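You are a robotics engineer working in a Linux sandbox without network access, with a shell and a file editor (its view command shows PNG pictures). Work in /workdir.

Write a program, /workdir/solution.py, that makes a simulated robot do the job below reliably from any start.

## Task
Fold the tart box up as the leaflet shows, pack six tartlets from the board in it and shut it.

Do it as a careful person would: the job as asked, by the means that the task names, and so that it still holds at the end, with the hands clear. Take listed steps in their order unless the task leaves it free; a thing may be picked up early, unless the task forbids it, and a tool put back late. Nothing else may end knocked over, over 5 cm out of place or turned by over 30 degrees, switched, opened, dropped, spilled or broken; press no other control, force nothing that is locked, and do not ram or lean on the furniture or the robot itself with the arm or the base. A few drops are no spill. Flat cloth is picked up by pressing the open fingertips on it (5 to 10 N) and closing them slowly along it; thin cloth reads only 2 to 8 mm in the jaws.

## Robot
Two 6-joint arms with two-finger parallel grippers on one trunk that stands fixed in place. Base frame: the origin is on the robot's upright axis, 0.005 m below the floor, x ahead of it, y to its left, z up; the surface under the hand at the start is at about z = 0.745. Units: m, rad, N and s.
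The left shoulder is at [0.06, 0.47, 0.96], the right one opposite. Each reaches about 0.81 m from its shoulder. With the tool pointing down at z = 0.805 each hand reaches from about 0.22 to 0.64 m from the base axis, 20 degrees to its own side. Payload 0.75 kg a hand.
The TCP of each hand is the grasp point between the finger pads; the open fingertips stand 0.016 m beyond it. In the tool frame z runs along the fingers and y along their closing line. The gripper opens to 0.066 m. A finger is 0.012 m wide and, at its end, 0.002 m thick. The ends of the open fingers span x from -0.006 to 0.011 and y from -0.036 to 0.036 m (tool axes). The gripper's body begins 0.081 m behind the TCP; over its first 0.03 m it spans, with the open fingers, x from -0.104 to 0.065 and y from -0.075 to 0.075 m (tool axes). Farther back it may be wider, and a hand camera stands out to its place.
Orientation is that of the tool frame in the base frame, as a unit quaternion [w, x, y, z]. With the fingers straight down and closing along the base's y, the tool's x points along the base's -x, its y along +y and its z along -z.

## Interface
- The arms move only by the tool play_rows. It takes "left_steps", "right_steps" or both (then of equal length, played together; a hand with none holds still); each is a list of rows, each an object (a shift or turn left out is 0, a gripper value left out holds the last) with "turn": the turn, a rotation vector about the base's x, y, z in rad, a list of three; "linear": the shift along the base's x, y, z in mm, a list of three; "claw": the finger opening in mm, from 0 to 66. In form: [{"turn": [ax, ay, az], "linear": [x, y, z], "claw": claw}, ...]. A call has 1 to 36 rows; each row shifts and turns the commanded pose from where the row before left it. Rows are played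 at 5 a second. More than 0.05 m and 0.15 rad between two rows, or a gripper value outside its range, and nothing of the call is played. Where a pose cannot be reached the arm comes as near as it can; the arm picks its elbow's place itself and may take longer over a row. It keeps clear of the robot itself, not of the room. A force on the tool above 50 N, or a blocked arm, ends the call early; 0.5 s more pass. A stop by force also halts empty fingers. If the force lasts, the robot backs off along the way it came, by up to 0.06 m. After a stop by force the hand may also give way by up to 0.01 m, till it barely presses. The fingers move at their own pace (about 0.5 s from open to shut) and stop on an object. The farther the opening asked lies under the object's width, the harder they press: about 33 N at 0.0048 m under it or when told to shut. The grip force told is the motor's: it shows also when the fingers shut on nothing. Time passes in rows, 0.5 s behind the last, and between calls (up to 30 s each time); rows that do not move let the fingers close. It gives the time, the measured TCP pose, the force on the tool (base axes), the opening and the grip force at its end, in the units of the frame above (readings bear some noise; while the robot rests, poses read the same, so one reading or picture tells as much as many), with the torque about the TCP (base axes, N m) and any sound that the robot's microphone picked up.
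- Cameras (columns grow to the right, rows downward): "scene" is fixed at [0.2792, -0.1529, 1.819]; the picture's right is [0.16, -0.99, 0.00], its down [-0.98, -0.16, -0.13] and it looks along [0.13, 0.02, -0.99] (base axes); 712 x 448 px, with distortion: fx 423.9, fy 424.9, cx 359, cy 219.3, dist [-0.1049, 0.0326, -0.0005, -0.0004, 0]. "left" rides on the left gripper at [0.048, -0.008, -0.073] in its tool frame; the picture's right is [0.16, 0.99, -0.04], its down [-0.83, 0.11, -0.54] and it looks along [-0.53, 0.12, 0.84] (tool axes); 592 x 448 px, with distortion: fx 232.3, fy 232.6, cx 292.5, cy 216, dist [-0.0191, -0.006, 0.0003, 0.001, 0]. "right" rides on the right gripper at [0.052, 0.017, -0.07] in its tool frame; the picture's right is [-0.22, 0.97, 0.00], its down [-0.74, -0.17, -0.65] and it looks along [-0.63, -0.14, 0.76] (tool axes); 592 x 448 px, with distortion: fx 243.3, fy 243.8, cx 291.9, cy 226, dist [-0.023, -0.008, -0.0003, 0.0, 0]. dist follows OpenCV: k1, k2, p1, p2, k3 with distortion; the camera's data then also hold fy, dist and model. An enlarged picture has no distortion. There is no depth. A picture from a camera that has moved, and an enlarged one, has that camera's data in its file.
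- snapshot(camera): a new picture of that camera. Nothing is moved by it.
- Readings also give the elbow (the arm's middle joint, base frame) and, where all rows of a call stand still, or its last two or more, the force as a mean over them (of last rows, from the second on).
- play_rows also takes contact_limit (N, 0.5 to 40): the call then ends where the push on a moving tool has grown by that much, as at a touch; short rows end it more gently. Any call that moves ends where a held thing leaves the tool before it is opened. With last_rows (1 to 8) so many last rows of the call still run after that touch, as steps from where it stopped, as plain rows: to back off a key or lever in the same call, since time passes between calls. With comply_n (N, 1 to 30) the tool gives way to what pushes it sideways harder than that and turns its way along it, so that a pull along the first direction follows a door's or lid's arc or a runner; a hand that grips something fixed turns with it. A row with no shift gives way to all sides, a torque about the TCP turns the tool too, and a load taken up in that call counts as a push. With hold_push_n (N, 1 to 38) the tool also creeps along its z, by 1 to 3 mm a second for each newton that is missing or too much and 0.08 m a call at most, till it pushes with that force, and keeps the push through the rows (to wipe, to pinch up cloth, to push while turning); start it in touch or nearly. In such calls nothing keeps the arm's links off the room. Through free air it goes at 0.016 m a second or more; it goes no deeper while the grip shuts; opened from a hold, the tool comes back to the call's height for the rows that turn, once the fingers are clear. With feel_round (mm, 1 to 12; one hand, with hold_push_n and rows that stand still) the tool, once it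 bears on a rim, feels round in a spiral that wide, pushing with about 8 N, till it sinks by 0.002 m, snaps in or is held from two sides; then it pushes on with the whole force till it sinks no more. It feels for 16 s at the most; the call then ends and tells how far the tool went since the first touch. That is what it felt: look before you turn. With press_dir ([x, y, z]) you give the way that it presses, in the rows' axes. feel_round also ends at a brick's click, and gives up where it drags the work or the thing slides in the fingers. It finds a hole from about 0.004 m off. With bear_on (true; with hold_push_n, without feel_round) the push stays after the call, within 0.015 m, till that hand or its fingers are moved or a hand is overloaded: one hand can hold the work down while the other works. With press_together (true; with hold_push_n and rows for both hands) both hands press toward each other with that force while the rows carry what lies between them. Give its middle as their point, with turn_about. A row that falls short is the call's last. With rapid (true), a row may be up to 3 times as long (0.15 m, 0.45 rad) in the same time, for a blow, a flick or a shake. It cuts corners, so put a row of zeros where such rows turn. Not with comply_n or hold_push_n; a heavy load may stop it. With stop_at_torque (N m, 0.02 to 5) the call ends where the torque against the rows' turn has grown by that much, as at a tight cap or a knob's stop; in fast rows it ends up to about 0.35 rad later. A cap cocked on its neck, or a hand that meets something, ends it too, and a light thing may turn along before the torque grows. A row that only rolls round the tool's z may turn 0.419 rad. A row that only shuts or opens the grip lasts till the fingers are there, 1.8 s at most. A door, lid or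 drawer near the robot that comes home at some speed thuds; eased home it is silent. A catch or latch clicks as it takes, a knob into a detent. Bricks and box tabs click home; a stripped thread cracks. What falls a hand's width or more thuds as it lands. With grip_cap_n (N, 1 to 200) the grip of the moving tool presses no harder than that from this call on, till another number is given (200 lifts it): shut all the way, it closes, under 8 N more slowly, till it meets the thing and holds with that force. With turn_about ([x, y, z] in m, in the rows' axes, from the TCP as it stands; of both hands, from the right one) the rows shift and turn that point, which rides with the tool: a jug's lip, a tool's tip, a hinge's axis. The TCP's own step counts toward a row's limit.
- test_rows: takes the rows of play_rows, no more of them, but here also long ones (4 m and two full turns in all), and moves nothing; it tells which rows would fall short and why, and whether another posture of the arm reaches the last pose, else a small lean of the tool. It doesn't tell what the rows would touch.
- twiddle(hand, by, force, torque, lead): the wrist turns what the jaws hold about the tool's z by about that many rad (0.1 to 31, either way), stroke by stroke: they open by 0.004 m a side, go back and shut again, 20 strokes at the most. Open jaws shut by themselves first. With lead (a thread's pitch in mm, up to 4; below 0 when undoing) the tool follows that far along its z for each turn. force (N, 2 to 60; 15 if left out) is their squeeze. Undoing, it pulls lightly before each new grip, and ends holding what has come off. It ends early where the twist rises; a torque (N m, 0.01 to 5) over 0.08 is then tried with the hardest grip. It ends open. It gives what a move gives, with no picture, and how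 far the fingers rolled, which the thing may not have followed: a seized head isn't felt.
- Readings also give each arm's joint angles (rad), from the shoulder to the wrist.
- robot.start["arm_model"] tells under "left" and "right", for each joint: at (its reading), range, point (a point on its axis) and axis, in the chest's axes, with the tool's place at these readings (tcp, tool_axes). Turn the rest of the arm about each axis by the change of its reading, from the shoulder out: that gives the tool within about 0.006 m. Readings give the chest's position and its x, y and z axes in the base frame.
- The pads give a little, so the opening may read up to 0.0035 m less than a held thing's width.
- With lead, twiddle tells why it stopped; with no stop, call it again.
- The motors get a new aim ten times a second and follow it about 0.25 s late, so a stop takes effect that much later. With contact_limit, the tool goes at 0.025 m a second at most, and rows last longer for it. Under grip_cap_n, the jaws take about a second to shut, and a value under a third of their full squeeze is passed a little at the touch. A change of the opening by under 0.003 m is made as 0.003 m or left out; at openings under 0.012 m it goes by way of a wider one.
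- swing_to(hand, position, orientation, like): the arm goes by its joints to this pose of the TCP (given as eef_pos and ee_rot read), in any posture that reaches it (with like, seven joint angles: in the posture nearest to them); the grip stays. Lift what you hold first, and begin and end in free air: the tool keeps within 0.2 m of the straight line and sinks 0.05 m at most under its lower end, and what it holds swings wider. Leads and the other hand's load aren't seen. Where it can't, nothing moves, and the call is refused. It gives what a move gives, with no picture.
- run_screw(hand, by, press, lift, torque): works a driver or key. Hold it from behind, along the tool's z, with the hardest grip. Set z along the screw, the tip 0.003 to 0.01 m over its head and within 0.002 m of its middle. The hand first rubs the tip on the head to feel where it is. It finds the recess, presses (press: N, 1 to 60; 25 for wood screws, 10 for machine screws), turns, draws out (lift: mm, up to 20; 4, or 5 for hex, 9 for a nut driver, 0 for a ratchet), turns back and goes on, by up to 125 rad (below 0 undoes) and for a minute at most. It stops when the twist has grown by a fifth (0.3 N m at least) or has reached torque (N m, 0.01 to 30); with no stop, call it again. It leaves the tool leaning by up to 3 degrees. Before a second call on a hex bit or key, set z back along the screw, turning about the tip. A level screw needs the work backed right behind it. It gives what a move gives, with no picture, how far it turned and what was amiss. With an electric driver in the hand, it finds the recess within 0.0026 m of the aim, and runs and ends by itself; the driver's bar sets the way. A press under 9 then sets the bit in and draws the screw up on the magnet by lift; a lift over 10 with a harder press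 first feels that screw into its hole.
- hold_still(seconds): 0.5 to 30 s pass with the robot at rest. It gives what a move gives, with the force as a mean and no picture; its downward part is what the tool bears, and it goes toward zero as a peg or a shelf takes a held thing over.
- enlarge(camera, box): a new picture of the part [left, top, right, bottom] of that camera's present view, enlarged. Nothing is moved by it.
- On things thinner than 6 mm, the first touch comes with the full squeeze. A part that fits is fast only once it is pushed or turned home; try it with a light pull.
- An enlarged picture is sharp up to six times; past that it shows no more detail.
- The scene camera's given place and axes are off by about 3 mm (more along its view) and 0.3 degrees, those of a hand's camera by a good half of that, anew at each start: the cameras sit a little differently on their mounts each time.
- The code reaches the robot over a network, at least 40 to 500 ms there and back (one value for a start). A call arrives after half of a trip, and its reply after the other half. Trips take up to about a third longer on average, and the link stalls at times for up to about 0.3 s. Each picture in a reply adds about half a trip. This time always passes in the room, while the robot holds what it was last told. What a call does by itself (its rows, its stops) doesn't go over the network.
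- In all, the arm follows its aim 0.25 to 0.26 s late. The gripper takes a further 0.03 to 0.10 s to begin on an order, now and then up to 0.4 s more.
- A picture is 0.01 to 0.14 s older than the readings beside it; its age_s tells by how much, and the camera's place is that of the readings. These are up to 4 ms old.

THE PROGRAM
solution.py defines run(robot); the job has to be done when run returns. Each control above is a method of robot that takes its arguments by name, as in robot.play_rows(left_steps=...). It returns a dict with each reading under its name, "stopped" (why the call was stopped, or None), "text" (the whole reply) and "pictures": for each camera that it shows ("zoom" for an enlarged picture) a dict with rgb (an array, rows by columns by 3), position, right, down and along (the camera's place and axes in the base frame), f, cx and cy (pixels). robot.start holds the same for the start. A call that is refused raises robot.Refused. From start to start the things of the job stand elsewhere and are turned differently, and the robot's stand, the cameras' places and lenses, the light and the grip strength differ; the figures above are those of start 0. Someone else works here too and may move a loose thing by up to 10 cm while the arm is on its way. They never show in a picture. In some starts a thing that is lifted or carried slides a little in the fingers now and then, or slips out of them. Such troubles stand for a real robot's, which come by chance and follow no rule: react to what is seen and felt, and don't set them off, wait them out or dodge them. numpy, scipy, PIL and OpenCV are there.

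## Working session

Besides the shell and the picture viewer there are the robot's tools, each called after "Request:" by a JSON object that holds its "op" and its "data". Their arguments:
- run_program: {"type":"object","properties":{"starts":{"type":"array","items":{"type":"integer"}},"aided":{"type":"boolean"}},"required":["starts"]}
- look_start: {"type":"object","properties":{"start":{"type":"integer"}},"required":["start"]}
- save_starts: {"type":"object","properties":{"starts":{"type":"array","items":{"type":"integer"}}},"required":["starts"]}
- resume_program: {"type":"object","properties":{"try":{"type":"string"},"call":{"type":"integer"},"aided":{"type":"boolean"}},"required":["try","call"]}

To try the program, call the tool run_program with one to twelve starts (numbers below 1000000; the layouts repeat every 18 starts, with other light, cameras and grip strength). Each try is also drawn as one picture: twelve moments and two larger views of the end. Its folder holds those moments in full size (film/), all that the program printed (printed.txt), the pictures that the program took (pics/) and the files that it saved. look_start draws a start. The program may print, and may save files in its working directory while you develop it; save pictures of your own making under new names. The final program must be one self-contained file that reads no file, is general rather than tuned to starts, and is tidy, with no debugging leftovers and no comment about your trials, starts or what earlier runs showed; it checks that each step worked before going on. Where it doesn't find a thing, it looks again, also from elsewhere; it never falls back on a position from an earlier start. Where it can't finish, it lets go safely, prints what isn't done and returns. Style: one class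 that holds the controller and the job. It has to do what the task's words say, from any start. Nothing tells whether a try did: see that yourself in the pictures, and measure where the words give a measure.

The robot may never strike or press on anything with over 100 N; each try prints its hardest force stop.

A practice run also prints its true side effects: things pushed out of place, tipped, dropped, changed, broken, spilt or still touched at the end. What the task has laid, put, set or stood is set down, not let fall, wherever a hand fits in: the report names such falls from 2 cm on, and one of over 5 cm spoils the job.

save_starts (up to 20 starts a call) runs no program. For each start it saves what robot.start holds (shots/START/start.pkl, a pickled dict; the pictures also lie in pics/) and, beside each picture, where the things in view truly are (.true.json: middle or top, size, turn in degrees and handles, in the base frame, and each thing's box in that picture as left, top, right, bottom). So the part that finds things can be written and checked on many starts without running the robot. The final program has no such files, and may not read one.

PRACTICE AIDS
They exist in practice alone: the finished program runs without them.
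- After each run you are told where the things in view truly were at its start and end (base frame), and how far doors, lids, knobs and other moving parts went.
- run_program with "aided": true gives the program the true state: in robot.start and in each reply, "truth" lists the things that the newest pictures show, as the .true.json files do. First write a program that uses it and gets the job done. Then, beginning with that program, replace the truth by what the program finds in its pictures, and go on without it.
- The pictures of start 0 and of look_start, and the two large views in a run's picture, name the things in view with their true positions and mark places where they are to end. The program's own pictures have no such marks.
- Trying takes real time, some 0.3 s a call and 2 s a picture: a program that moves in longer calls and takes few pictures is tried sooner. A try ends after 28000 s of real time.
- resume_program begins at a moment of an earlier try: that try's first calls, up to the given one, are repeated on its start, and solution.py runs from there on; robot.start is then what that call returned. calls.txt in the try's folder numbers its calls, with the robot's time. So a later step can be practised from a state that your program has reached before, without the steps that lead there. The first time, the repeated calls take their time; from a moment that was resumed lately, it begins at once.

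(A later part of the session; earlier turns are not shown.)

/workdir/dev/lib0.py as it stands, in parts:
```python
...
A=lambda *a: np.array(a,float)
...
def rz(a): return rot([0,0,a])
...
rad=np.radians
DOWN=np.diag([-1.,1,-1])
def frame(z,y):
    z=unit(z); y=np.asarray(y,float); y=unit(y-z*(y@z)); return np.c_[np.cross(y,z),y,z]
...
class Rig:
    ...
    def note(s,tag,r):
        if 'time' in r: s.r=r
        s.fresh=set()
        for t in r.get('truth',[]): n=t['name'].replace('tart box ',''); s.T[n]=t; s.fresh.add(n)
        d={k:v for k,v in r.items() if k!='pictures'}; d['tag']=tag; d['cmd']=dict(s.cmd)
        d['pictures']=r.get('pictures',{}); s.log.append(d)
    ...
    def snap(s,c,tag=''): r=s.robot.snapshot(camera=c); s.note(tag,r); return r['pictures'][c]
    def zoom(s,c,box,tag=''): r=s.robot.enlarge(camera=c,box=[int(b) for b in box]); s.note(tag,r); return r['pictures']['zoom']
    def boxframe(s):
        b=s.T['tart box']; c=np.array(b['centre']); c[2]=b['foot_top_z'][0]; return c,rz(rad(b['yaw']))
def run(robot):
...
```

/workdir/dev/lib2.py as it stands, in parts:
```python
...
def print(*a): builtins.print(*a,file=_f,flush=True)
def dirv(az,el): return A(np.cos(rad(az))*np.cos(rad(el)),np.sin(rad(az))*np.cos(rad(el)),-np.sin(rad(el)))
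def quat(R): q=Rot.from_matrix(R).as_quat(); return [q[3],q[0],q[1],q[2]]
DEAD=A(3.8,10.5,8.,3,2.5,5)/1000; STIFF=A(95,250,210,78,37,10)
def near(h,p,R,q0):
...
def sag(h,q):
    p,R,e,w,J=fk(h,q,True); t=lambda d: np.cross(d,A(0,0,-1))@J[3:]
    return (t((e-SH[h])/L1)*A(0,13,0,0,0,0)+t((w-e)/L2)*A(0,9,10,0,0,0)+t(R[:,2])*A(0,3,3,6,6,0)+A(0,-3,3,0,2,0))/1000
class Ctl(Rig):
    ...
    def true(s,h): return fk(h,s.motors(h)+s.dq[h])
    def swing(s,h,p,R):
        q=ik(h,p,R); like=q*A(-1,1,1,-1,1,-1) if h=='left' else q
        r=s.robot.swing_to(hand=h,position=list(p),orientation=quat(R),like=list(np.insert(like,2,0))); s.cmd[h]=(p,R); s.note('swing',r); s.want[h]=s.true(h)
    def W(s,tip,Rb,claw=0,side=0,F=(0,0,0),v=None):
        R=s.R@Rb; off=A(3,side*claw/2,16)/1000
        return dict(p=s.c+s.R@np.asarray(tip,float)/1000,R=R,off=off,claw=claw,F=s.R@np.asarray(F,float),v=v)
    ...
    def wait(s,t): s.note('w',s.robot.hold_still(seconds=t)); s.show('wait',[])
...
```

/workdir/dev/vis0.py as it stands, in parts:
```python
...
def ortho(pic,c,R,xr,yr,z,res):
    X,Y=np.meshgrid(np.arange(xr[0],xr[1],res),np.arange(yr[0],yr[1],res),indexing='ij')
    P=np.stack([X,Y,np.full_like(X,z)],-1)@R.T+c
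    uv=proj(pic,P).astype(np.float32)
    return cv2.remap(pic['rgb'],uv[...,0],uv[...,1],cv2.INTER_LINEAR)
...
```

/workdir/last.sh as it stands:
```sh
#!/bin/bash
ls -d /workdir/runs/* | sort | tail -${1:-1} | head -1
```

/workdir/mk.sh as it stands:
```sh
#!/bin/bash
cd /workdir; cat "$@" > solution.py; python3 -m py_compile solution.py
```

```bash
cd /workdir; cat $(./last.sh)/out.txt
```

```text
4 hold: R(32.4 -39.1 6.2) e(2.4 0.7 3.1) F(2.6 1.9 21.2) g0 box[1 2 1] y1 t0 
--- 85 8
7 down: L(-152.3 -40.2 0.7) e(-0.3 -0.2 0.7) F(0.3 1.5 6.0) g66 box[0 0 1] y1 t0 
8 in: L(-147.1 -41.5 0.8) e(-3.0 -1.8 0.6) F(-12.5 7.8 9.3) g66 box[ 1 -2  1] y1 t0 
10 up: L(-145.2 -42.2 0.7) e(-1.2 -2.5 0.7) F(-13.6 10.9 5.8) g65 box[ 3 -3  1] y1 t0 
11 up: L(-145.1 -42.3 0.8) e(-1.1 -2.6 -2.2) F(-8.4 3.5 -1.0) g66 
12 up: L(-144.5 -42.1 1.1) e(-0.5 -2.4 -4.8) F(-8.8 3.1 -4.0) g65 
13 up: L(-144.4 -41.6 1.4) e(-0.5 -2.0 -8.5) F(-6.3 -0.2 -5.6) g65 
14 off: L(-154.9 -38.5 3.9) e(0.2 1.3 -6.3) F(6.9 -11.6 -3.5) g66 
--- 65 8
17 down: L(-151.3 -41.6 1.1) e(0.7 -1.5 1.1) F(-2.5 4.2 5.2) g66 box[0 0 1] y1 t0 
18 in: L(-143.1 -40.3 1.0) e(1.0 -0.2 1.0) F(-10.7 10.9 6.3) g66 
20 up: L(-143.0 -40.3 1.2) e(1.1 -0.2 1.1) F(-10.3 8.5 3.9) g66 
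21 up: L(-142.3 -41.7 1.5) e(1.8 -1.6 -1.6) F(-3.3 -6.8 -2.9) g66 box[1 0 1] y2 t0 
22 up: L(-142.3 -41.7 1.6) e(1.8 -1.6 -4.5) F(-2.7 -7.9 -4.8) g66 
23 up: L(-142.1 -41.2 3.8) e(1.9 -1.2 -6.3) F(-3.7 -1.5 -5.0) g66 box[1 0 1] y1 t0 ls=2.9
24 off: L(-155.1 -39.2 4.3) e(0.0 0.4 -5.8) F(3.9 -9.6 -3.2) g66 ls=1.2
25 flat: L(-137.8 -37.0 4.4) e(-0.6 2.6 -5.8) F(0.5 -1.6 -1.9) g66 
--- 50 4
28 down: L(-151.7 -41.7 1.0) e(0.2 -1.6 1.0) F(-1.6 -0.8 6.2) g66 box[0 0 1] y1 t0 
29 in: L(-150.5 -42.5 1.2) e(-6.5 -2.9 1.2) F(-8.6 5.3 8.8) g66 
31 up: L(-143.5 -41.1 1.4) e(0.7 -1.1 1.3) F(-7.2 7.9 4.0) g66 
32 up: L(-143.5 -41.0 1.5) e(0.6 -1.1 -1.6) F(-2.2 -5.4 -4.2) g66 
33 up: L(-143.5 -40.3 2.8) e(0.6 -0.4 -3.3) F(-1.3 -8.2 -4.4) g66 
34 up: L(-131.5 -33.4 7.5) e(12.5 6.9 -2.5) F(3.2 -8.1 -4.2) g66 
35 off: L(-156.1 -37.7 4.5) e(-0.9 2.0 -5.5) F(3.1 -8.5 -5.1) g66 
--- 50 8
38 down: L(-151.9 -40.1 1.3) e(0.0 -0.1 1.4) F(-1.7 7.2 5.7) g66 
39 in: L(-143.3 -40.7 1.4) e(0.6 -0.9 1.5) F(-7.5 1.9 5.5) g66 box[ 1 -1  1] y1 t0 
41 up: L(-143.1 -40.7 1.4) e(0.8 -0.7 1.5) F(-6.7 1.9 5.2) g66 
42 up: L(-143.0 -39.7 1.4) e(1.0 0.3 -1.5) F(-4.8 -2.6 -2.8) g66 
43 up: L(-143.0 -39.3 1.7) e(1.1 0.8 -4.3) F(-4.1 -7.8 -5.6) g66 
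44 up: L(-119.6 -25.5 7.7) e(24.2 15.2 -2.1) F(3.2 -8.0 -4.5) g66 
45 off: L(-156.8 -37.5 4.5) e(-1.7 2.2 -5.5) F(2.4 -8.9 -4.6) g66 
46 flat: L(-137.8 -37.7 4.3) e(-0.6 2.0 -5.8) F(0.3 -1.5 -4.7) g66 
--- 38 4
49 down: L(-152.5 -41.4 0.9) e(-0.5 -1.3 0.9) F(-5.0 10.4 7.9) g66 box[0 0 1] y1 t0 
50 in: L(-149.6 -44.1 1.1) e(-5.8 -4.4 1.1) F(-7.0 7.9 8.4) g66 
52 up: L(-144.2 -42.3 1.3) e(-0.4 -2.3 1.3) F(-5.6 7.4 4.1) g66 
53 up: L(-144.1 -41.0 1.1) e(-0.1 -1.2 -1.9) F(-1.7 -6.2 -3.1) g66 
54 up: L(-144.0 -38.1 1.3) e(0.1 1.6 -4.8) F(-1.0 -8.1 -4.6) g66 
55 up: L(-137.1 -33.6 5.7) e(7.0 6.4 -4.3) F(2.1 -7.2 -4.1) g66 
56 off: L(-155.6 -37.2 4.6) e(-0.5 2.4 -5.4) F(2.2 -8.0 -4.0) g66 
--- 38 8
59 down: L(-151.5 -39.7 1.0) e(0.4 0.2 1.0) F(-3.4 7.9 8.8) g66 
60 in: L(-145.2 -40.6 1.2) e(-1.3 -0.8 1.3) F(-18.0 8.4 15.5) g66 
62 up: L(-143.3 -40.3 1.0) e(0.7 -0.4 1.0) F(-8.0 8.0 2.7) g66 box[1 0 1] y1 t0 
63 up: L(-143.4 -39.6 1.4) e(0.6 0.3 -1.7) F(-3.7 -8.5 -4.7) g66 
64 up: L(-143.2 -37.4 1.5) e(0.8 2.4 -4.5) F(-4.8 -8.7 -4.9) g66 
65 up: L(-142.5 -35.7 4.4) e(1.5 4.0 -5.7) F(-3.0 -8.9 -5.6) g66 ls=1.2
66 off: L(-154.2 -38.3 3.7) e(0.8 1.5 -6.3) F(2.5 -7.3 -5.8) g66 ls=1.3
67 flat: L(-136.4 -37.4 4.4) e(0.7 2.4 -5.6) F(3.0 -7.5 -3.8) g66 
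```

```bash
cd /workdir && sed -i 's/^DEAD=A(3.8,10.5,8.,/DEAD=A(3.8,12.5,8.5,/; s/+A(0,-3,3,0,2,0))/+A(0,0,3,0,2,0))/' dev/lib2.py && cat > dev/e2.py <<'EOF'
def exp(g):
    g.R=rz(rad(1.3)); W=g.W; g.dq['left']=rad(A(1.2,.25,-.8,-1.6,2.4,2.4))
    g.swing('left',A(.3,.2,.95),DOWN); g.swing('right',A(.35,-.25,.95),DOWN)
    RR=frame(dirv(70,45),dirv(160,0)); H=A(30,-60,3)
    g.mv('hold',right=[W(H+A(0,0,50),RR),W(H+A(0,0,8),RR)],quiet=True)
    g.mv('hold',right=[W(H,RR),W(H,RR,F=(0,0,-6)),W(H,RR,F=(0,0,-12)),W(H,RR,F=(0,0,-18))],v=.003,free=False)
    def mv(tag,pts,v=.005,free=False,**k):
        g.mv(tag,left=[W((x,-10,z),RL,66,-1,(fx,0,fz)) for x,z,fx,fz in pts],v=v,free=free,**k)
    for el,Fx in ((85,4),(70,6),(85,7),(85,10),(70,10),(90,14)):
        g.c=g.boxframe()[0]; print('---',el,Fx)
        RL=frame(dirv(0,el),[1,0,0])
        mv('over',[(-152,40,0,0)],.02,quiet=True); mv('over',[(-152,8,0,0)],free=True,quiet=True)
        mv('down',[(-150,0,0,0),(-150,0,0,-1.5)],quiet=True)
        mv('in',[(-144,0,1,-1.5),(-144,0,Fx/2,-1),(-144,0,Fx,-1),(-144,0,Fx,-1)])
        mv('up',[(-142,20,Fx,1)],v=.005)
        if g.T['left side']['now']>8: break
        mv('off',[(-144,20,0,0),(-155,20,0,0)],quiet=True)
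    else: return
    arc=lambda a,r:(-96.5-r*np.cos(rad(a)),r*np.sin(rad(a))+2,0,0)
    for a in (30,45): mv('arc',[arc(a,33)])
    g.snap('left'); g.zoom('scene',[200,130,385,250])
    for a in (60,90,110,130,150):
        mv('arc%d'%a,[arc(b,33) for b in range(20,a+1,10)],v=.007)
        mv('back',[arc(b,33) for b in range(a,10,-10)],v=.007)
        g.wait(5)
    g.snap('left'); g.zoom('scene',[200,130,385,250])
    for i in range(2): g.wait(20)
EOF
./mk.sh dev/lib0.py dev/lib2.py dev/e2.py
```

```text
(no output)
```

Request:
{"op": "run_program", "data": {"starts": [0], "aided": true}}

```text
start 0: the program ran to its end; ended at 77 s after 40 calls; force stops 0; side effects: tart box is still touched; picture: runs/009_start0/film.png
truly, at the start (base frame, m): tart box middle [0.489, 0.026, 0.746], turned 1.0 degrees; tartlet middle [0.425, -0.313, 0.768], turned 105.0 degrees; tart box inside top [0.489, 0.028, 0.748], turned 1.0 degrees; tartlet middle [0.349, -0.245, 0.768], turned 62.0 degrees; tartlet middle [0.51, -0.229, 0.768], turned 155.0 degrees; tartlet middle [0.356, -0.321, 0.768], turned 125.0 degrees; tartlet middle [0.518, -0.314, 0.768], turned 135.0 degrees; tartlet middle [0.426, -0.248, 0.768], turned 60.0 degrees; tart box left side middle [0.369, 0.024, 0.746], turned to 0.0 degrees (shut 90.0, open 0.0); tart box left front ear middle [0.372, -0.089, 0.746], turned to -0.0 degrees (shut 90.0, open 0.0); board middle [0.438, -0.294, 0.751], turned 87.0 degrees; tart box left back ear middle [0.366, 0.133, 0.746], turned to 0.0 degrees (shut 90.0, open 0.0); tart box front wall middle [0.491, -0.084, 0.746], turned to -0.0 degrees (shut 90.0, open 0.0); tart box wall top middle [0.492, -0.111, 0.746], turned to -0.0 degrees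 (shut 90.0, open 0.0); tart box back wall middle [0.486, 0.137, 0.746], turned to -0.0 degrees (shut 90.0, open 0.0); tart box inner wall middle [0.493, -0.137, 0.746], turned to 0.0 degrees (shut 90.0, open 0.0)
truly, at the end (base frame, m): tart box middle [0.525, 0.017, 0.746], turned -9.0 degrees; tartlet middle [0.425, -0.313, 0.768], turned 105.0 degrees; tart box inside top [0.525, 0.019, 0.748], turned -9.0 degrees; tartlet middle [0.349, -0.245, 0.768], turned 62.0 degrees; tartlet middle [0.51, -0.229, 0.768], turned 155.0 degrees; tartlet middle [0.356, -0.321, 0.768], turned 125.0 degrees; tartlet middle [0.518, -0.314, 0.768], turned 135.0 degrees; tartlet middle [0.426, -0.248, 0.768], turned 60.0 degrees; tart box front wall middle [0.508, -0.092, 0.746], turned to 0.0 degrees (shut 90.0, open 0.0); tart box left side middle [0.406, 0.036, 0.747], turned to 0.5 degrees (shut 90.0, open 0.0); tart box wall top middle [0.504, -0.118, 0.746], turned to -0.0 degrees (shut 90.0, open 0.0); tart box left front ear middle [0.389, -0.075, 0.747], turned to 0.0 degrees (shut 90.0, open 0.0); tart box inner wall middle [0.5, -0.144, 0.746], turned to -0.0 degrees (shut 90.0, open 0.0); tart box right front ear middle [0.626, -0.112, 0.746], turned to 0.0 degrees (shut 90.0, open 0.0); tart box right side middle [0.644, -0.001, 0.746], turned to 0.0 degrees (shut 90.0, open 0.0); tart box left back ear middle [0.424, 0.144, 0.747], turned to 0.0 degrees (shut 90.0, open 0.0)
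truly, parts that move: tart box left side turns from 90 (shut) to 0 (open) degrees: 0 at the start, 0 to 0.5 on the way, 0.5 at the end; tart box left front ear turns from 90 (shut) to 0 (open) degrees: -0 at the start, -0 to -0 on the way, 0 at the end; tart box left back ear turns from 90 (shut) to 0 (open) degrees: 0 at the start, 0 to 0 on the way, 0 at the end; tart box front wall turns from 90 (shut) to 0 (open) degrees: -0 at the start, -0 to -0 on the way, 0 at the end; tart box wall top turns from 90 (shut) to 0 (open) degrees: -0 at the start, -0 to -0 on the way, -0 at the end; tart box back wall turns from 90 (shut) to 0 (open) degrees: -0 at the start, -0 to -0 on the way, 0 at the end; tart box inner wall turns from 90 (shut) to 0 (open) degrees: 0 at the start, 0 to 0 on the way, -0 at the end; tart box left lid wing turns from 90 (shut) to 0 (open) degrees: 0 at the start, 0 to 0 on the way, 0 at the end
```

```bash
cd /workdir; cat $(./last.sh)/out.txt
```

```text
4 hold: R(32.8 -58.5 7.4) e(2.7 1.4 4.3) F(-1.9 -3.0 22.7) g0 box[2 4 1] y2 t0 
--- 85 4
8 in: L(-143.3 -11.3 0.6) e(0.7 -1.5 0.7) F(-9.3 10.3 6.1) g66 box[0 0 1] y2 t0 
9 up: L(-127.3 -6.4 20.2) e(14.4 4.4 0.7) F(0.6 -0.7 -3.6) g66 box[1 0 1] y1 t0 
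--- 70 6
14 in: L(-143.3 -9.9 1.2) e(0.9 0.1 1.1) F(-8.5 7.6 3.2) g66 box[0 0 1] y1 t0 
15 up: L(-124.4 -3.9 22.7) e(17.4 7.0 3.0) F(0.2 -0.7 -3.4) g66 box[1 0 1] y1 t0 
--- 85 7
20 in: L(-142.9 -10.5 0.8) e(1.1 -0.5 0.8) F(-9.4 5.8 6.0) g66 
21 up: L(-119.1 -3.7 23.3) e(22.5 7.7 4.1) F(1.5 -2.6 -3.8) g66 box[ 4 -2  1] y0 t0 
--- 85 10
26 in: L(-138.5 -11.0 0.7) e(5.4 -0.8 0.9) F(-13.1 9.4 2.9) g66 box[ 5 -3  1] y-1 t0 
27 up: L(-109.5 -0.6 23.9) e(32.0 11.2 4.9) F(0.8 -0.4 -3.7) g66 box[ 9 -4  1] y-3 t0 
--- 70 10
32 in: L(-144.6 -12.3 1.3) e(-0.6 -2.4 1.3) F(-13.0 8.7 5.5) g66 box[0 0 1] y-3 t0 
33 up: L(-123.8 -5.5 22.4) e(17.9 5.3 2.7) F(1.0 -1.6 -2.8) g66 box[ 6 -2  1] y-5 t0 
--- 90 14
38 in: L(-134.0 -12.9 2.3) e(9.6 -2.4 3.2) F(-14.2 7.4 5.6) g66 box[14 -5  1] y-9 t0 
39 up: L(-92.7 5.0 23.8) e(48.4 17.6 5.7) F(0.5 -2.2 -3.0) g66 box[13 -5  1] y-9 t0 
```

```bash
cd /workdir && python3 - <<'EOF'
import sys; sys.path.insert(0,'dev')
from lib0 import *; from vis0 import *
outs=[]
for i in range(18):
    s=pickle.load(open(f'shots/{i}/start.pkl','rb')); import json
    b=[t for t in json.load(open(f'shots/{i}/pics/000_scene.true.json'))['things'] if t['name']=='tart box'][0]
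    o=ortho(s['pictures']['scene'],A(0,0,b['foot_top_z'][0]),rz(np.pi),(-.9,0),(-.85,.55),0,.004).copy()
    for x in (.2,.4,.6): o[int((.9-x)/.004),::4]=(255,0,0)
    for y in (-.4,-.2,0,.2,.4,.6): o[::4,int((.85-y)/.004)]=(255,0,0) if y else (0,0,255)
    P=np.c_[OUT,0*OUT[:,0]]@rz(rad(b['yaw'])).T+b['centre']
    cv2.polylines(o,[np.c_[(.85-P[:,1])/.004,(.9-P[:,0])/.004].astype(np.int32)],True,(255,0,255))
    cv2.putText(o,str(i),(5,20),0,.7,(255,0,0),2); outs.append(o)
cv2.imwrite('/tmp/a.png',np.vstack([np.hstack((outs+[outs[0]*0]*2)[k:k+4]) for k in range(0,20,4)])[...,::-1])
EOF
```

```text
(no output)
```

View /tmp/a.png

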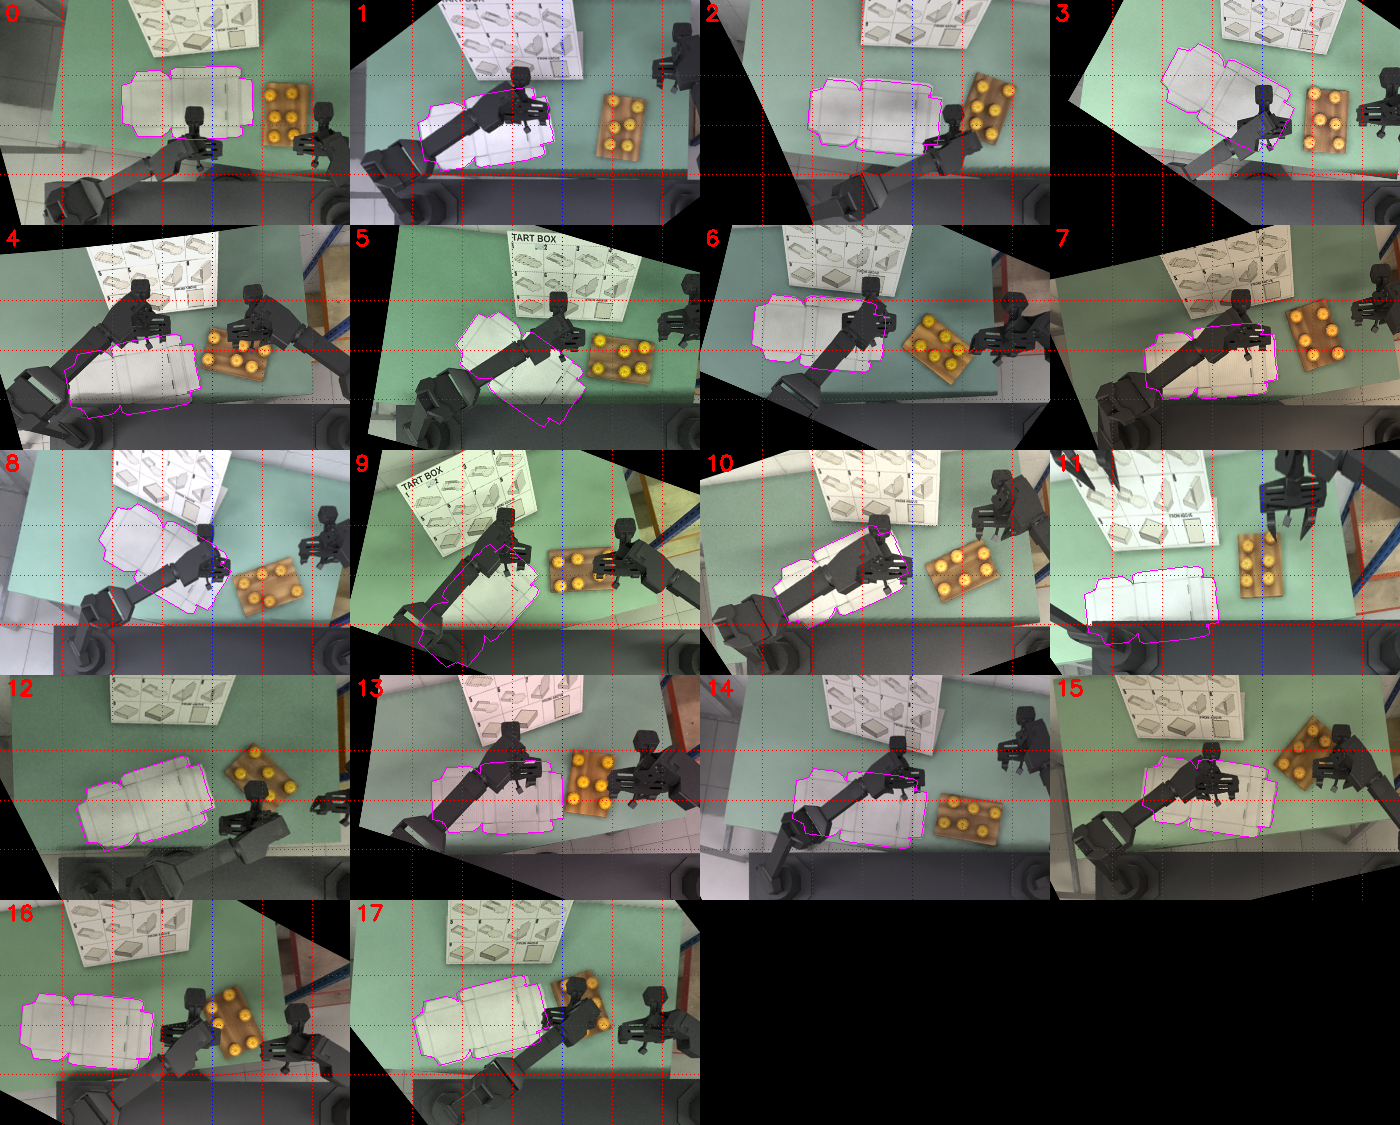

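```bash
cd /workdir && cat > dev/e2.py <<'EOF'
def exp(g):
    g.R=rz(rad(1.3)); W=g.W
    g.swing('left',A(.35,.4,.95),DOWN); g.swing('right',A(.35,-.25,.95),DOWN)
    RR=frame(dirv(70,45),dirv(160,0)); H=A(0,-60,3)
    g.mv('hold',right=[W(H+A(0,0,50),RR),W(H+A(0,0,8),RR)],quiet=True)
    g.mv('hold',right=[W(H,RR),W(H,RR,F=(0,0,-6)),W(H,RR,F=(0,0,-12)),W(H,RR,F=(0,0,-22))],v=.003,free=False)
    def mv(tag,pts,v=.005,free=False,**k):
        g.mv(tag,left=[W((0,336-x,z),RL,claw,1,(0,-fx,fz)) for x,z,fx,fz in pts],v=v,free=free,**k)
    for el,Fx,Fz,claw in ((85,4,1,66),(60,4,1,66),(35,8,3,66),(28,8,3,66),(45,10,5,0),(85,8,1,66)):
        g.c=g.boxframe()[0]; print('---',el,Fx)
        RL=frame(dirv(-90,el),[0,1,0])
        mv('over',[(-8,40,0,0)],.02,quiet=True); mv('over',[(-8,8,0,0)],free=True,quiet=True)
        mv('down',[(-8,0,0,0),(-8,0,0,-1.5)])
        mv('in',[(0,0,1,-1.5),(0,0,Fx/2,-Fz),(0,0,Fx,-Fz),(0,0,Fx,-Fz)]); 
        if claw: g.zoom('left',[300,150,430,250])
        mv('up',[(0,4,Fx,0)],v=.001)
        mv('up',[(0,8,Fx,0)],v=.001)
        mv('up',[(2,20,Fx,1)],v=.005)
        if g.T['lid flap']['centre'][2]>.752: break
        mv('off',[(0,20,0,0),(-10,20,0,0)],quiet=True)
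    g.snap('left')
EOF
./mk.sh dev/lib0.py dev/lib2.py dev/e2.py
```

```text
(no output)
```

Request:
{"op": "run_program", "data": {"starts": [0], "aided": true}}

```text
start 0: the program ran to its end; ended at 26 s after 13 calls; force stops 0; side effects: tart box is still touched; tart box flap is still touched; picture: runs/010_start0/film.png
truly, at the start (base frame, m): tart box middle [0.489, 0.026, 0.746], turned 1.0 degrees; tartlet middle [0.425, -0.313, 0.768], turned 105.0 degrees; tart box inside top [0.489, 0.028, 0.748], turned 1.0 degrees; tartlet middle [0.349, -0.245, 0.768], turned 62.0 degrees; tartlet middle [0.51, -0.229, 0.768], turned 155.0 degrees; tartlet middle [0.356, -0.321, 0.768], turned 125.0 degrees; tartlet middle [0.518, -0.314, 0.768], turned 135.0 degrees; tartlet middle [0.426, -0.248, 0.768], turned 60.0 degrees; tart box left side middle [0.369, 0.024, 0.746], turned to 0.0 degrees (shut 90.0, open 0.0); tart box left front ear middle [0.372, -0.089, 0.746], turned to -0.0 degrees (shut 90.0, open 0.0); board middle [0.438, -0.294, 0.751], turned 87.0 degrees; tart box left back ear middle [0.366, 0.133, 0.746], turned to 0.0 degrees (shut 90.0, open 0.0); tart box front wall middle [0.491, -0.084, 0.746], turned to -0.0 degrees (shut 90.0, open 0.0); tart box wall top middle [0.492, -0.111, 0.746], turned to -0.0 degrees (shut 90.0, open 0.0); tart box back wall middle [0.486, 0.137, 0.746], turned to -0.0 degrees (shut 90.0, open 0.0); tart box inner wall middle [0.493, -0.137, 0.746], turned to 0.0 degrees (shut 90.0, open 0.0)
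truly, at the end (base frame, m): tart box middle [0.492, 0.027, 0.746], turned 1.0 degrees; tartlet middle [0.425, -0.313, 0.768], turned 105.0 degrees; tart box inside top [0.492, 0.028, 0.748], turned 1.0 degrees; tartlet middle [0.349, -0.245, 0.768], turned 62.0 degrees; tartlet middle [0.51, -0.229, 0.768], turned 155.0 degrees; tartlet middle [0.356, -0.321, 0.768], turned 125.0 degrees; tartlet middle [0.518, -0.314, 0.768], turned 135.0 degrees; tartlet middle [0.426, -0.248, 0.768], turned 60.0 degrees; tart box lid flap middle [0.486, 0.342, 0.765], turned to -0.0 degrees (shut 90.0, open 0.0); tart box front wall middle [0.494, -0.084, 0.746], turned to 0.0 degrees (shut 90.0, open 0.0); tart box wall top middle [0.494, -0.111, 0.746], turned to -0.0 degrees (shut 90.0, open 0.0); tart box lid middle [0.488, 0.241, 0.756], turned to 2.9 degrees (shut 90.0, open 0.0); tart box inner wall middle [0.495, -0.137, 0.746], turned to -0.0 degrees (shut 90.0, open 0.0); tart box left front ear middle [0.374, -0.088, 0.746], turned to 0.0 degrees (shut 90.0, open 0.0); tart box left side middle [0.372, 0.024, 0.746], turned to 0.0 degrees (shut 90.0, open 0.0); tart box right front ear middle [0.614, -0.084, 0.746], turned to 0.0 degrees (shut 90.0, open 0.0)
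truly, parts that move: tart box left side turns from 90 (shut) to 0 (open) degrees: 0 at the start, 0 to 0 on the way, 0 at the end; tart box left front ear turns from 90 (shut) to 0 (open) degrees: -0 at the start, -0 to -0 on the way, 0 at the end; tart box left back ear turns from 90 (shut) to 0 (open) degrees: 0 at the start, 0 to 0 on the way, 0 at the end; tart box front wall turns from 90 (shut) to 0 (open) degrees: -0 at the start, -0 to -0 on the way, 0 at the end; tart box wall top turns from 90 (shut) to 0 (open) degrees: -0 at the start, -0 to -0 on the way, -0 at the end; tart box back wall turns from 90 (shut) to 0 (open) degrees: -0 at the start, -0 to -0 on the way, 0 at the end; tart box inner wall turns from 90 (shut) to 0 (open) degrees: 0 at the start, 0 to 0 on the way, -0 at the end; tart box lid flap turns from 90 (shut) to 0 (open) degrees: 0 at the start, 0 to 0 on the way, -0 at the end
```

```bash
cd /workdir; cat $(./last.sh)/out.txt
```

```text
4 hold: R(2.8 -57.8 7.5) e(2.6 2.1 4.5) F(-3.9 -1.2 25.8) g0 box[1 2 1] y1 t0 
--- 85 4
7 down: L(-0.9 344.4 -0.6) e(-0.9 0.4 -0.6) F(-4.0 1.7 4.8) g66 box[0 0 1] y1 t0 
8 in: L(-0.0 338.1 -0.2) e(0.4 2.1 -0.4) F(-8.7 7.3 4.3) g66 box[ 1 -1  1] y1 t0 
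10 up: L(2.3 337.4 3.3) e(2.5 1.5 -0.7) F(0.6 4.7 -4.2) g66 
11 up: L(2.3 337.7 6.9) e(2.4 1.7 -1.2) F(0.5 4.7 -5.3) g66 l=1.1
12 up: L(3.7 336.4 20.8) e(3.9 2.4 0.8) F(-0.2 5.0 -4.1) g66 box[ 2 -1  1] y1 t0 l=2.9
```

```bash
cd /workdir && cat > dev/e2.py <<'EOF'
def exp(g):
    g.R=rz(rad(1.3)); W=g.W
    g.swing('left',A(.35,.4,.95),DOWN); g.swing('right',A(.35,-.25,.95),DOWN)
    RR=frame(dirv(70,45),dirv(160,0)); H=A(0,-60,3)
    g.mv('hold',right=[W(H+A(0,0,50),RR),W(H+A(0,0,8),RR)],quiet=True)
    g.mv('hold',right=[W(H,RR),W(H,RR,F=(0,0,-6)),W(H,RR,F=(0,0,-12)),W(H,RR,F=(0,0,-22))],v=.003,free=False)
    def mv(tag,pts,v=.005,free=False,**k):
        g.mv(tag,left=[W((0,336-x,z),RL,claw,1,(0,-fx,fz)) for x,z,fx,fz in pts],v=v,free=free,**k)
        if not k.get('quiet'):
            print('      ',{n:np.round((g.T[n]['pivot']-g.c)@g.R*1000)[1:] for n in('lid','lid flap','back wall') if n in g.fresh})
    el,Fx,Fz,claw=75,4,1,66
    g.c=g.boxframe()[0]
    RL=frame(dirv(-90,el),[0,1,0])
    mv('over',[(-8,40,0,0)],.02,quiet=True); mv('over',[(-8,8,0,0)],free=True,quiet=True)
    mv('down',[(-8,0,0,0),(-8,0,0,-1.5)])
    mv('in',[(0,0,1,-1.5),(0,0,Fx/2,-Fz),(0,0,Fx,-Fz),(0,0,Fx,-Fz)]); 
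    arc=lambda a,r,f=0:(226-r*np.cos(rad(a)),r*np.sin(rad(a)),f*np.cos(rad(a)),-f*np.sin(rad(a)))
    mv('arc',[arc(5,226,4),arc(10,226,4)])
    mv('arc',[arc(15,226,4),arc(20,226,4)])
    mv('arc',[arc(25,226,4),arc(30,226,4)])
    mv('off',[arc(30,226,0),arc(30,240,0)])
    g.wait(3)
    g.snap('left')
EOF
./mk.sh dev/lib0.py dev/lib2.py dev/e2.py
```

```text
(no output)
```

Request:
{"op": "run_program", "data": {"starts": [0], "aided": true}}

```text
start 0: the program ran to its end; ended at 33 s after 14 calls; force stops 0; side effects: tart box is still touched; picture: runs/011_start0/film.png
truly, at the start (base frame, m): tart box middle [0.489, 0.026, 0.746], turned 1.0 degrees; tartlet middle [0.425, -0.313, 0.768], turned 105.0 degrees; tart box inside top [0.489, 0.028, 0.748], turned 1.0 degrees; tartlet middle [0.349, -0.245, 0.768], turned 62.0 degrees; tartlet middle [0.51, -0.229, 0.768], turned 155.0 degrees; tartlet middle [0.356, -0.321, 0.768], turned 125.0 degrees; tartlet middle [0.518, -0.314, 0.768], turned 135.0 degrees; tartlet middle [0.426, -0.248, 0.768], turned 60.0 degrees; tart box left side middle [0.369, 0.024, 0.746], turned to 0.0 degrees (shut 90.0, open 0.0); tart box left front ear middle [0.372, -0.089, 0.746], turned to -0.0 degrees (shut 90.0, open 0.0); board middle [0.438, -0.294, 0.751], turned 87.0 degrees; tart box left back ear middle [0.366, 0.133, 0.746], turned to 0.0 degrees (shut 90.0, open 0.0); tart box front wall middle [0.491, -0.084, 0.746], turned to -0.0 degrees (shut 90.0, open 0.0); tart box wall top middle [0.492, -0.111, 0.746], turned to -0.0 degrees (shut 90.0, open 0.0); tart box back wall middle [0.486, 0.137, 0.746], turned to -0.0 degrees (shut 90.0, open 0.0); tart box inner wall middle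 [0.493, -0.137, 0.746], turned to 0.0 degrees (shut 90.0, open 0.0)
truly, at the end (base frame, m): tart box middle [0.492, 0.028, 0.746], turned 1.0 degrees; tartlet middle [0.425, -0.313, 0.768], turned 105.0 degrees; tart box inside top [0.492, 0.029, 0.748], turned 1.0 degrees; tartlet middle [0.349, -0.245, 0.768], turned 62.0 degrees; tartlet middle [0.51, -0.229, 0.768], turned 155.0 degrees; tartlet middle [0.356, -0.321, 0.768], turned 125.0 degrees; tartlet middle [0.518, -0.314, 0.768], turned 135.0 degrees; tartlet middle [0.426, -0.248, 0.768], turned 60.0 degrees; tart box front wall middle [0.495, -0.083, 0.747], turned to 0.3 degrees (shut 90.0, open 0.0); tart box wall top middle [0.495, -0.109, 0.747], turned to -0.0 degrees (shut 90.0, open 0.0); tart box inner wall middle [0.496, -0.136, 0.747], turned to -0.0 degrees (shut 90.0, open 0.0); tart box left front ear middle [0.375, -0.087, 0.746], turned to 0.1 degrees (shut 90.0, open 0.0); tart box left side middle [0.372, 0.025, 0.746], turned to 0.0 degrees (shut 90.0, open 0.0); tart box right front ear middle [0.615, -0.082, 0.746], turned to 0.1 degrees (shut 90.0, open 0.0); tart box lid flap middle [0.485, 0.343, 0.75], turned to 0.9 degrees (shut 90.0, open 0.0); tart box right side middle [0.612, 0.03, 0.746], turned to 0.0 degrees (shut 90.0, open 0.0)
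truly, parts that move: tart box left side turns from 90 (shut) to 0 (open) degrees: 0 at the start, 0 to 0 on the way, 0 at the end; tart box left front ear turns from 90 (shut) to 0 (open) degrees: -0 at the start, -0 to 0.1 on the way, 0.1 at the end; tart box left back ear turns from 90 (shut) to 0 (open) degrees: 0 at the start, 0 to 0 on the way, 0 at the end; tart box front wall turns from 90 (shut) to 0 (open) degrees: -0 at the start, -0 to 0.3 on the way, 0.3 at the end; tart box wall top turns from 90 (shut) to 0 (open) degrees: -0 at the start, -0 to -0 on the way, -0 at the end; tart box back wall turns from 90 (shut) to 0 (open) degrees: -0 at the start, -0 to -0 on the way, 0 at the end; tart box inner wall turns from 90 (shut) to 0 (open) degrees: 0 at the start, 0 to 0 on the way, -0 at the end; tart box lid flap turns from 90 (shut) to 0 (open) degrees: 0 at the start, 0 to 2.5 on the way, 0.9 at the end
```

```bash
cd /workdir; cat $(./last.sh)/out.txt
```

```text
4 hold: R(3.7 -57.9 7.6) e(3.5 2.0 4.6) F(-2.4 -1.6 23.9) g0 box[3 2 1] y1 t0 
7 down: L(1.8 344.4 0.0) e(1.8 0.4 0.0) F(-5.3 1.9 3.4) g66 box[0 0 1] y1 t0 
       {'lid': array([134.,   1.]), 'lid flap': array([297.,   1.])}
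8 in: L(2.6 338.7 0.3) e(2.7 2.6 0.2) F(-4.2 5.5 2.3) g66 
       {'lid': array([134.,   1.]), 'lid flap': array([297.,   1.])}
9 arc: L(3.4 335.4 39.7) e(3.3 2.8 0.4) F(1.1 3.4 -3.5) g66 l=5.3
       {'lid': array([133.,   5.]), 'lid flap': array([294.,  33.])}
10 arc: L(3.0 326.3 77.4) e(2.9 3.7 -0.1) F(0.3 4.2 -2.4) g66 lf=1.3 l=10.5
       {'lid': array([133.,   9.]), 'lid flap': array([286.,  63.])}
11 arc: L(3.6 310.5 113.2) e(3.5 4.6 -0.0) F(1.2 4.8 -2.1) g66 lf=2.5 l=16.7
       {'lid': array([132.,  12.]), 'lid flap': array([274.,  92.])}
12 off: L(1.3 318.4 119.8) e(1.3 0.6 -0.2) F(7.0 -2.8 -2.6) g66 lf=0.9
       {'lid flap': array([296.,   4.])}
13 wait: lf=0.9
```

```bash
cd /workdir
cat > dev/e2.py <<'EOF'
def exp(g):
    g.R=rz(rad(1.3)); W=g.W
    g.swing('left',A(.35,.2,.95),DOWN); g.swing('right',A(.35,-.25,.95),DOWN)
    RL=DOWN; H=A(0,60,3); F=(0,0,-4)
    g.mv('over',left=[W(H+A(0,0,50),RL,66),W(H+A(0,0,8),RL,66)],quiet=True)
    g.mv('press',left=[W(H,RL,66),W(H,RL,66,F=F),W(H,RL,66,F=F)],v=.003,free=False)
    g.c=A(.365,.10,.745); g.R=rz(rad(-9))
    g.mv('drag',left=[W(H,RL,66,F=F)],v=.008,free=False)
    g.mv('lift',left=[W(H,RL,66),W(H+A(0,0,70),RL,66),W(A(-150,0,90),DOWN,66)],free=False)
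    g.c,g.R=g.boxframe(); g.dq['left']=rad(A(1.2,.25,-.8,-1.6,2.4,2.4))
    RR=frame(dirv(95,42),dirv(185,0)); H=A(30,-65,3)
    g.mv('hold',right=[W(H+A(0,0,50),RR),W(H+A(0,0,8),RR)],quiet=True)
    g.mv('hold',right=[W(H,RR),W(H,RR,F=(0,0,-6)),W(H,RR,F=(0,0,-12)),W(H,RR,F=(0,0,-18))],v=.003,free=False)
    def mv(tag,pts,v=.005,free=False,**k):
        g.mv(tag,left=[W((x,0,z),RL,66,-1,(fx,0,fz)) for x,z,fx,fz in pts],v=v,free=free,**k)
    g.c,g.R=g.boxframe()
    RL=frame(dirv(0,65),[1,0,0])
    mv('over',[(-154,40,0,0),(-154,-10,0,0)],.015)
    arc=lambda a,r:(-96.5-r*np.cos(rad(a)),r*np.sin(rad(a))+2,0,0)
    for a in (-12,0,10,20,30,45): mv('arc',[arc(a,38)])
    mv('back',[arc(b,38) for b in range(40,-11,-10)],v=.007)
    for a in (60,90,110,130,150):
        g.c,g.R=g.boxframe()
        mv('arc%d'%a,[arc(b,36) for b in range(0,a+1,10)],v=.007)
        if a==90: g.snap('left'); g.zoom('scene',[170,150,385,290])
        mv('back',[arc(b,36) for b in range(a,-10,-10)],v=.007)
        g.wait(5)
    g.snap('left'); g.zoom('scene',[170,150,385,290])
    for i in range(2): g.wait(20)
EOF
./mk.sh dev/lib0.py dev/lib2.py dev/e2.py
```

```text
(no output)
```

Request:
{"op": "run_program", "data": {"starts": [0], "aided": true}}

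```text
start 0: the program ran to its end; ended at 143 s after 37 calls; force stops 0; side effects: tart box is still touched; picture: runs/012_start0/film.png
truly, at the start (base frame, m): tart box middle [0.489, 0.026, 0.746], turned 1.0 degrees; tartlet middle [0.425, -0.313, 0.768], turned 105.0 degrees; tart box inside top [0.489, 0.028, 0.748], turned 1.0 degrees; tartlet middle [0.349, -0.245, 0.768], turned 62.0 degrees; tartlet middle [0.51, -0.229, 0.768], turned 155.0 degrees; tartlet middle [0.356, -0.321, 0.768], turned 125.0 degrees; tartlet middle [0.518, -0.314, 0.768], turned 135.0 degrees; tartlet middle [0.426, -0.248, 0.768], turned 60.0 degrees; tart box left side middle [0.369, 0.024, 0.746], turned to 0.0 degrees (shut 90.0, open 0.0); tart box left front ear middle [0.372, -0.089, 0.746], turned to -0.0 degrees (shut 90.0, open 0.0); board middle [0.438, -0.294, 0.751], turned 87.0 degrees; tart box left back ear middle [0.366, 0.133, 0.746], turned to 0.0 degrees (shut 90.0, open 0.0); tart box front wall middle [0.491, -0.084, 0.746], turned to -0.0 degrees (shut 90.0, open 0.0); tart box wall top middle [0.492, -0.111, 0.746], turned to -0.0 degrees (shut 90.0, open 0.0); tart box back wall middle [0.486, 0.137, 0.746], turned to -0.0 degrees (shut 90.0, open 0.0); tart box inner wall middle [0.493, -0.137, 0.746], turned to 0.0 degrees (shut 90.0, open 0.0)
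truly, at the end (base frame, m): tart box middle [0.373, 0.098, 0.746], turned -7.0 degrees; tartlet middle [0.425, -0.313, 0.768], turned 105.0 degrees; tart box inside top [0.373, 0.1, 0.748], turned -7.0 degrees; tartlet middle [0.349, -0.245, 0.768], turned 62.0 degrees; tartlet middle [0.51, -0.229, 0.768], turned 155.0 degrees; tartlet middle [0.356, -0.321, 0.768], turned 125.0 degrees; tartlet middle [0.518, -0.314, 0.768], turned 135.0 degrees; tartlet middle [0.426, -0.248, 0.768], turned 60.0 degrees; tart box front wall middle [0.359, -0.011, 0.746], turned to 0.0 degrees (shut 90.0, open 0.0); tart box wall top middle [0.355, -0.038, 0.746], turned to -0.0 degrees (shut 90.0, open 0.0); tart box left side middle [0.253, 0.114, 0.746], turned to 0.0 degrees (shut 90.0, open 0.0); tart box inner wall middle [0.352, -0.064, 0.746], turned to -0.0 degrees (shut 90.0, open 0.0); tart box right front ear middle [0.477, -0.028, 0.746], turned to 0.0 degrees (shut 90.0, open 0.0); tart box right side middle [0.492, 0.083, 0.746], turned to 0.0 degrees (shut 90.0, open 0.0); tart box left back ear middle [0.268, 0.222, 0.746], turned to 0.0 degrees (shut 90.0, open 0.0); tart box left front ear middle [0.239, 0.002, 0.746], turned to -0.0 degrees (shut 90.0, open 0.0)
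truly, parts that move: tart box left side turns from 90 (shut) to 0 (open) degrees: 0 at the start, 0 to 0 on the way, 0 at the end; tart box left front ear turns from 90 (shut) to 0 (open) degrees: -0 at the start, -0 to -0 on the way, -0 at the end; tart box left back ear turns from 90 (shut) to 0 (open) degrees: 0 at the start, 0 to 0 on the way, 0 at the end; tart box front wall turns from 90 (shut) to 0 (open) degrees: -0 at the start, -0 to -0 on the way, 0 at the end; tart box wall top turns from 90 (shut) to 0 (open) degrees: -0 at the start, -0 to -0 on the way, -0 at the end; tart box back wall turns from 90 (shut) to 0 (open) degrees: -0 at the start, -0 to -0 on the way, -0 at the end; tart box inner wall turns from 90 (shut) to 0 (open) degrees: 0 at the start, 0 to 0 on the way, -0 at the end; tart box left lid wing turns from 90 (shut) to 0 (open) degrees: 0 at the start, 0 to 0 on the way, 0 at the end
```

```bash
cd /workdir; cat $(./last.sh)/out.txt
```

```text
4 press: L(1.6 60.0 1.9) e(1.5 0.0 -1.1) F(-3.8 4.0 6.2) g66 box[0 0 1] y1 t0 
5 drag: L(2.1 59.7 2.4) e(2.1 -0.3 -0.6) F(3.9 -4.2 1.1) g66 box[ 8 -1  1] y-7 t0 
6 lift: L(-149.1 -1.1 88.3) e(0.9 -1.1 -1.7) F(4.1 -4.4 -1.6) g66 
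8 hold: R(36.5 -61.2 8.0) e(6.0 3.7 4.9) F(0.1 -1.4 20.4) g0 box[0 0 1] y-7 t0 
  !! None ["left hand out of reach, approached as far as the arm can: row 9 (row 9: the arm would meet the robot's body; short by 0.002 m and 0.07 rad)"]
9 over: L(-156.5 -12.0 57.6) e(-2.4 6.2 63.4) F(0.7 -0.8 2.2) g66 
10 arc: L(-136.0 -12.2 60.3) e(-2.1 5.7 62.0) F(-3.5 4.7 0.2) g66 
11 arc: L(-135.9 -12.7 69.0) e(-1.2 5.1 62.8) F(0.3 0.1 -3.6) g66 
12 arc: L(-135.8 -13.8 76.5) e(-1.6 4.3 63.6) F(1.2 -0.3 -2.8) g66 
13 arc: L(-135.4 -10.8 81.3) e(-2.9 7.0 62.1) F(0.2 -0.5 -2.8) g66 
14 arc: L(-131.2 -13.6 88.5) e(-1.7 4.3 63.3) F(-0.2 0.3 -3.8) g66 
15 arc: L(-125.1 -13.3 96.7) e(-1.6 4.7 63.6) F(-0.9 -0.7 -4.1) g66 
16 back: L(-136.7 -12.5 62.9) e(-2.6 5.3 63.3) F(-0.1 0.8 2.2) g66 
17 arc60: L(-116.2 -14.2 102.6) e(-1.5 3.8 65.3) F(-0.5 0.8 -4.0) g66 
18 back: L(-134.5 -10.6 68.4) e(-1.9 7.3 62.2) F(0.3 -0.3 2.5) g66 
19 wait: 
20 arc90: L(-99.1 -13.0 104.8) e(-2.6 5.0 62.8) F(-4.1 4.5 1.4) g66 
23 back: L(-135.1 -10.9 68.7) e(-2.3 6.8 62.5) F(1.4 -0.1 1.6) g66 
24 wait: 
25 arc110: L(-85.0 -13.8 103.8) e(-0.8 4.2 63.9) F(-3.8 5.0 0.5) g66 
26 back: L(-135.5 -10.3 68.8) e(-2.8 7.5 62.6) F(0.6 -0.3 1.9) g66 
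27 wait: 
28 arc130: L(-74.8 -12.5 97.1) e(-1.3 5.5 63.4) F(-3.5 4.2 -0.3) g66 
29 back: L(-136.3 -9.2 68.7) e(-3.6 8.5 62.6) F(1.4 0.4 2.5) g66 
30 wait: 
31 arc150: L(-65.9 -14.0 88.1) e(-0.6 3.9 64.0) F(-2.6 4.2 0.8) g66 
32 back: L(-136.3 -10.3 69.4) e(-3.6 7.5 63.2) F(0.9 -0.7 3.3) g66 
33 wait: 
36 wait: 
37 wait: 
```

```bash
cd /workdir && cat > dev/e2.py <<'EOF'
def exp(g):
    g.R=rz(rad(1.3)); W=g.W
    g.swing('left',A(.35,.2,.95),DOWN); g.swing('right',A(.35,-.25,.95),DOWN)
    RL=frame(dirv(-70,60),[1,0,0]); H=A(-40,70,3); F=(0,0,-16)
    g.mv('over',left=[W(H+A(0,0,50),RL,66),W(H+A(0,0,8),RL,66)],quiet=True)
    g.mv('press',left=[W(H,RL,66),W(H,RL,66,F=(0,0,-8)),W(H,RL,66,F=F)],v=.003,free=False)
    g.c=g.boxframe()[0]
    def mv(tag,pts,v=.005,free=False,**k):
        g.mv(tag,right=[W((-118,-83.3+x,z),RR,66,-1,(0,fx,fz)) for x,z,fx,fz in pts],v=v,free=free,**k)
    RR=frame(dirv(90,75),[0,1,0]); r=59.7; Fx=3.5
    arc=lambda a,r,f=0:(-r*np.cos(rad(a)),r*np.sin(rad(a)),f*np.cos(rad(a)),-f*np.sin(rad(a)))
    mv('over',[(-r-8,40,0,0)],.02,quiet=True); mv('over',[(-r-8,8,0,0)],free=True,quiet=True)
    mv('down',[(-r-8,0,0,0),(-r-8,0,0,-1.5)])
    mv('in',[(-r,0,1,-1.5),(-r,0,Fx/2,-1),(-r,0,Fx,-1),(-r,0,Fx,-1)]); 
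    for a in (15,30,45,60): mv('arc%d'%a,[arc(b,r,Fx) for b in (a-10,a-5,a)])
    mv('off',[arc(60,r,0),arc(60,r+10,0)]); g.wait(5); g.wait(20)
    g.snap('right')
    mv('round',[arc(b,r+10) for b in (40,20,2)])
    for a in (60,90,110,130,150):
        mv('arc%d'%a,[arc(b,45) for b in range(0,a+1,10)],v=.008)
        mv('back',[arc(b,45) for b in range(a,0,-10)],v=.008)
        g.wait(5)
    g.wait(30)
EOF
./mk.sh dev/lib0.py dev/lib2.py dev/e2.py
```

```text
(no output)
```

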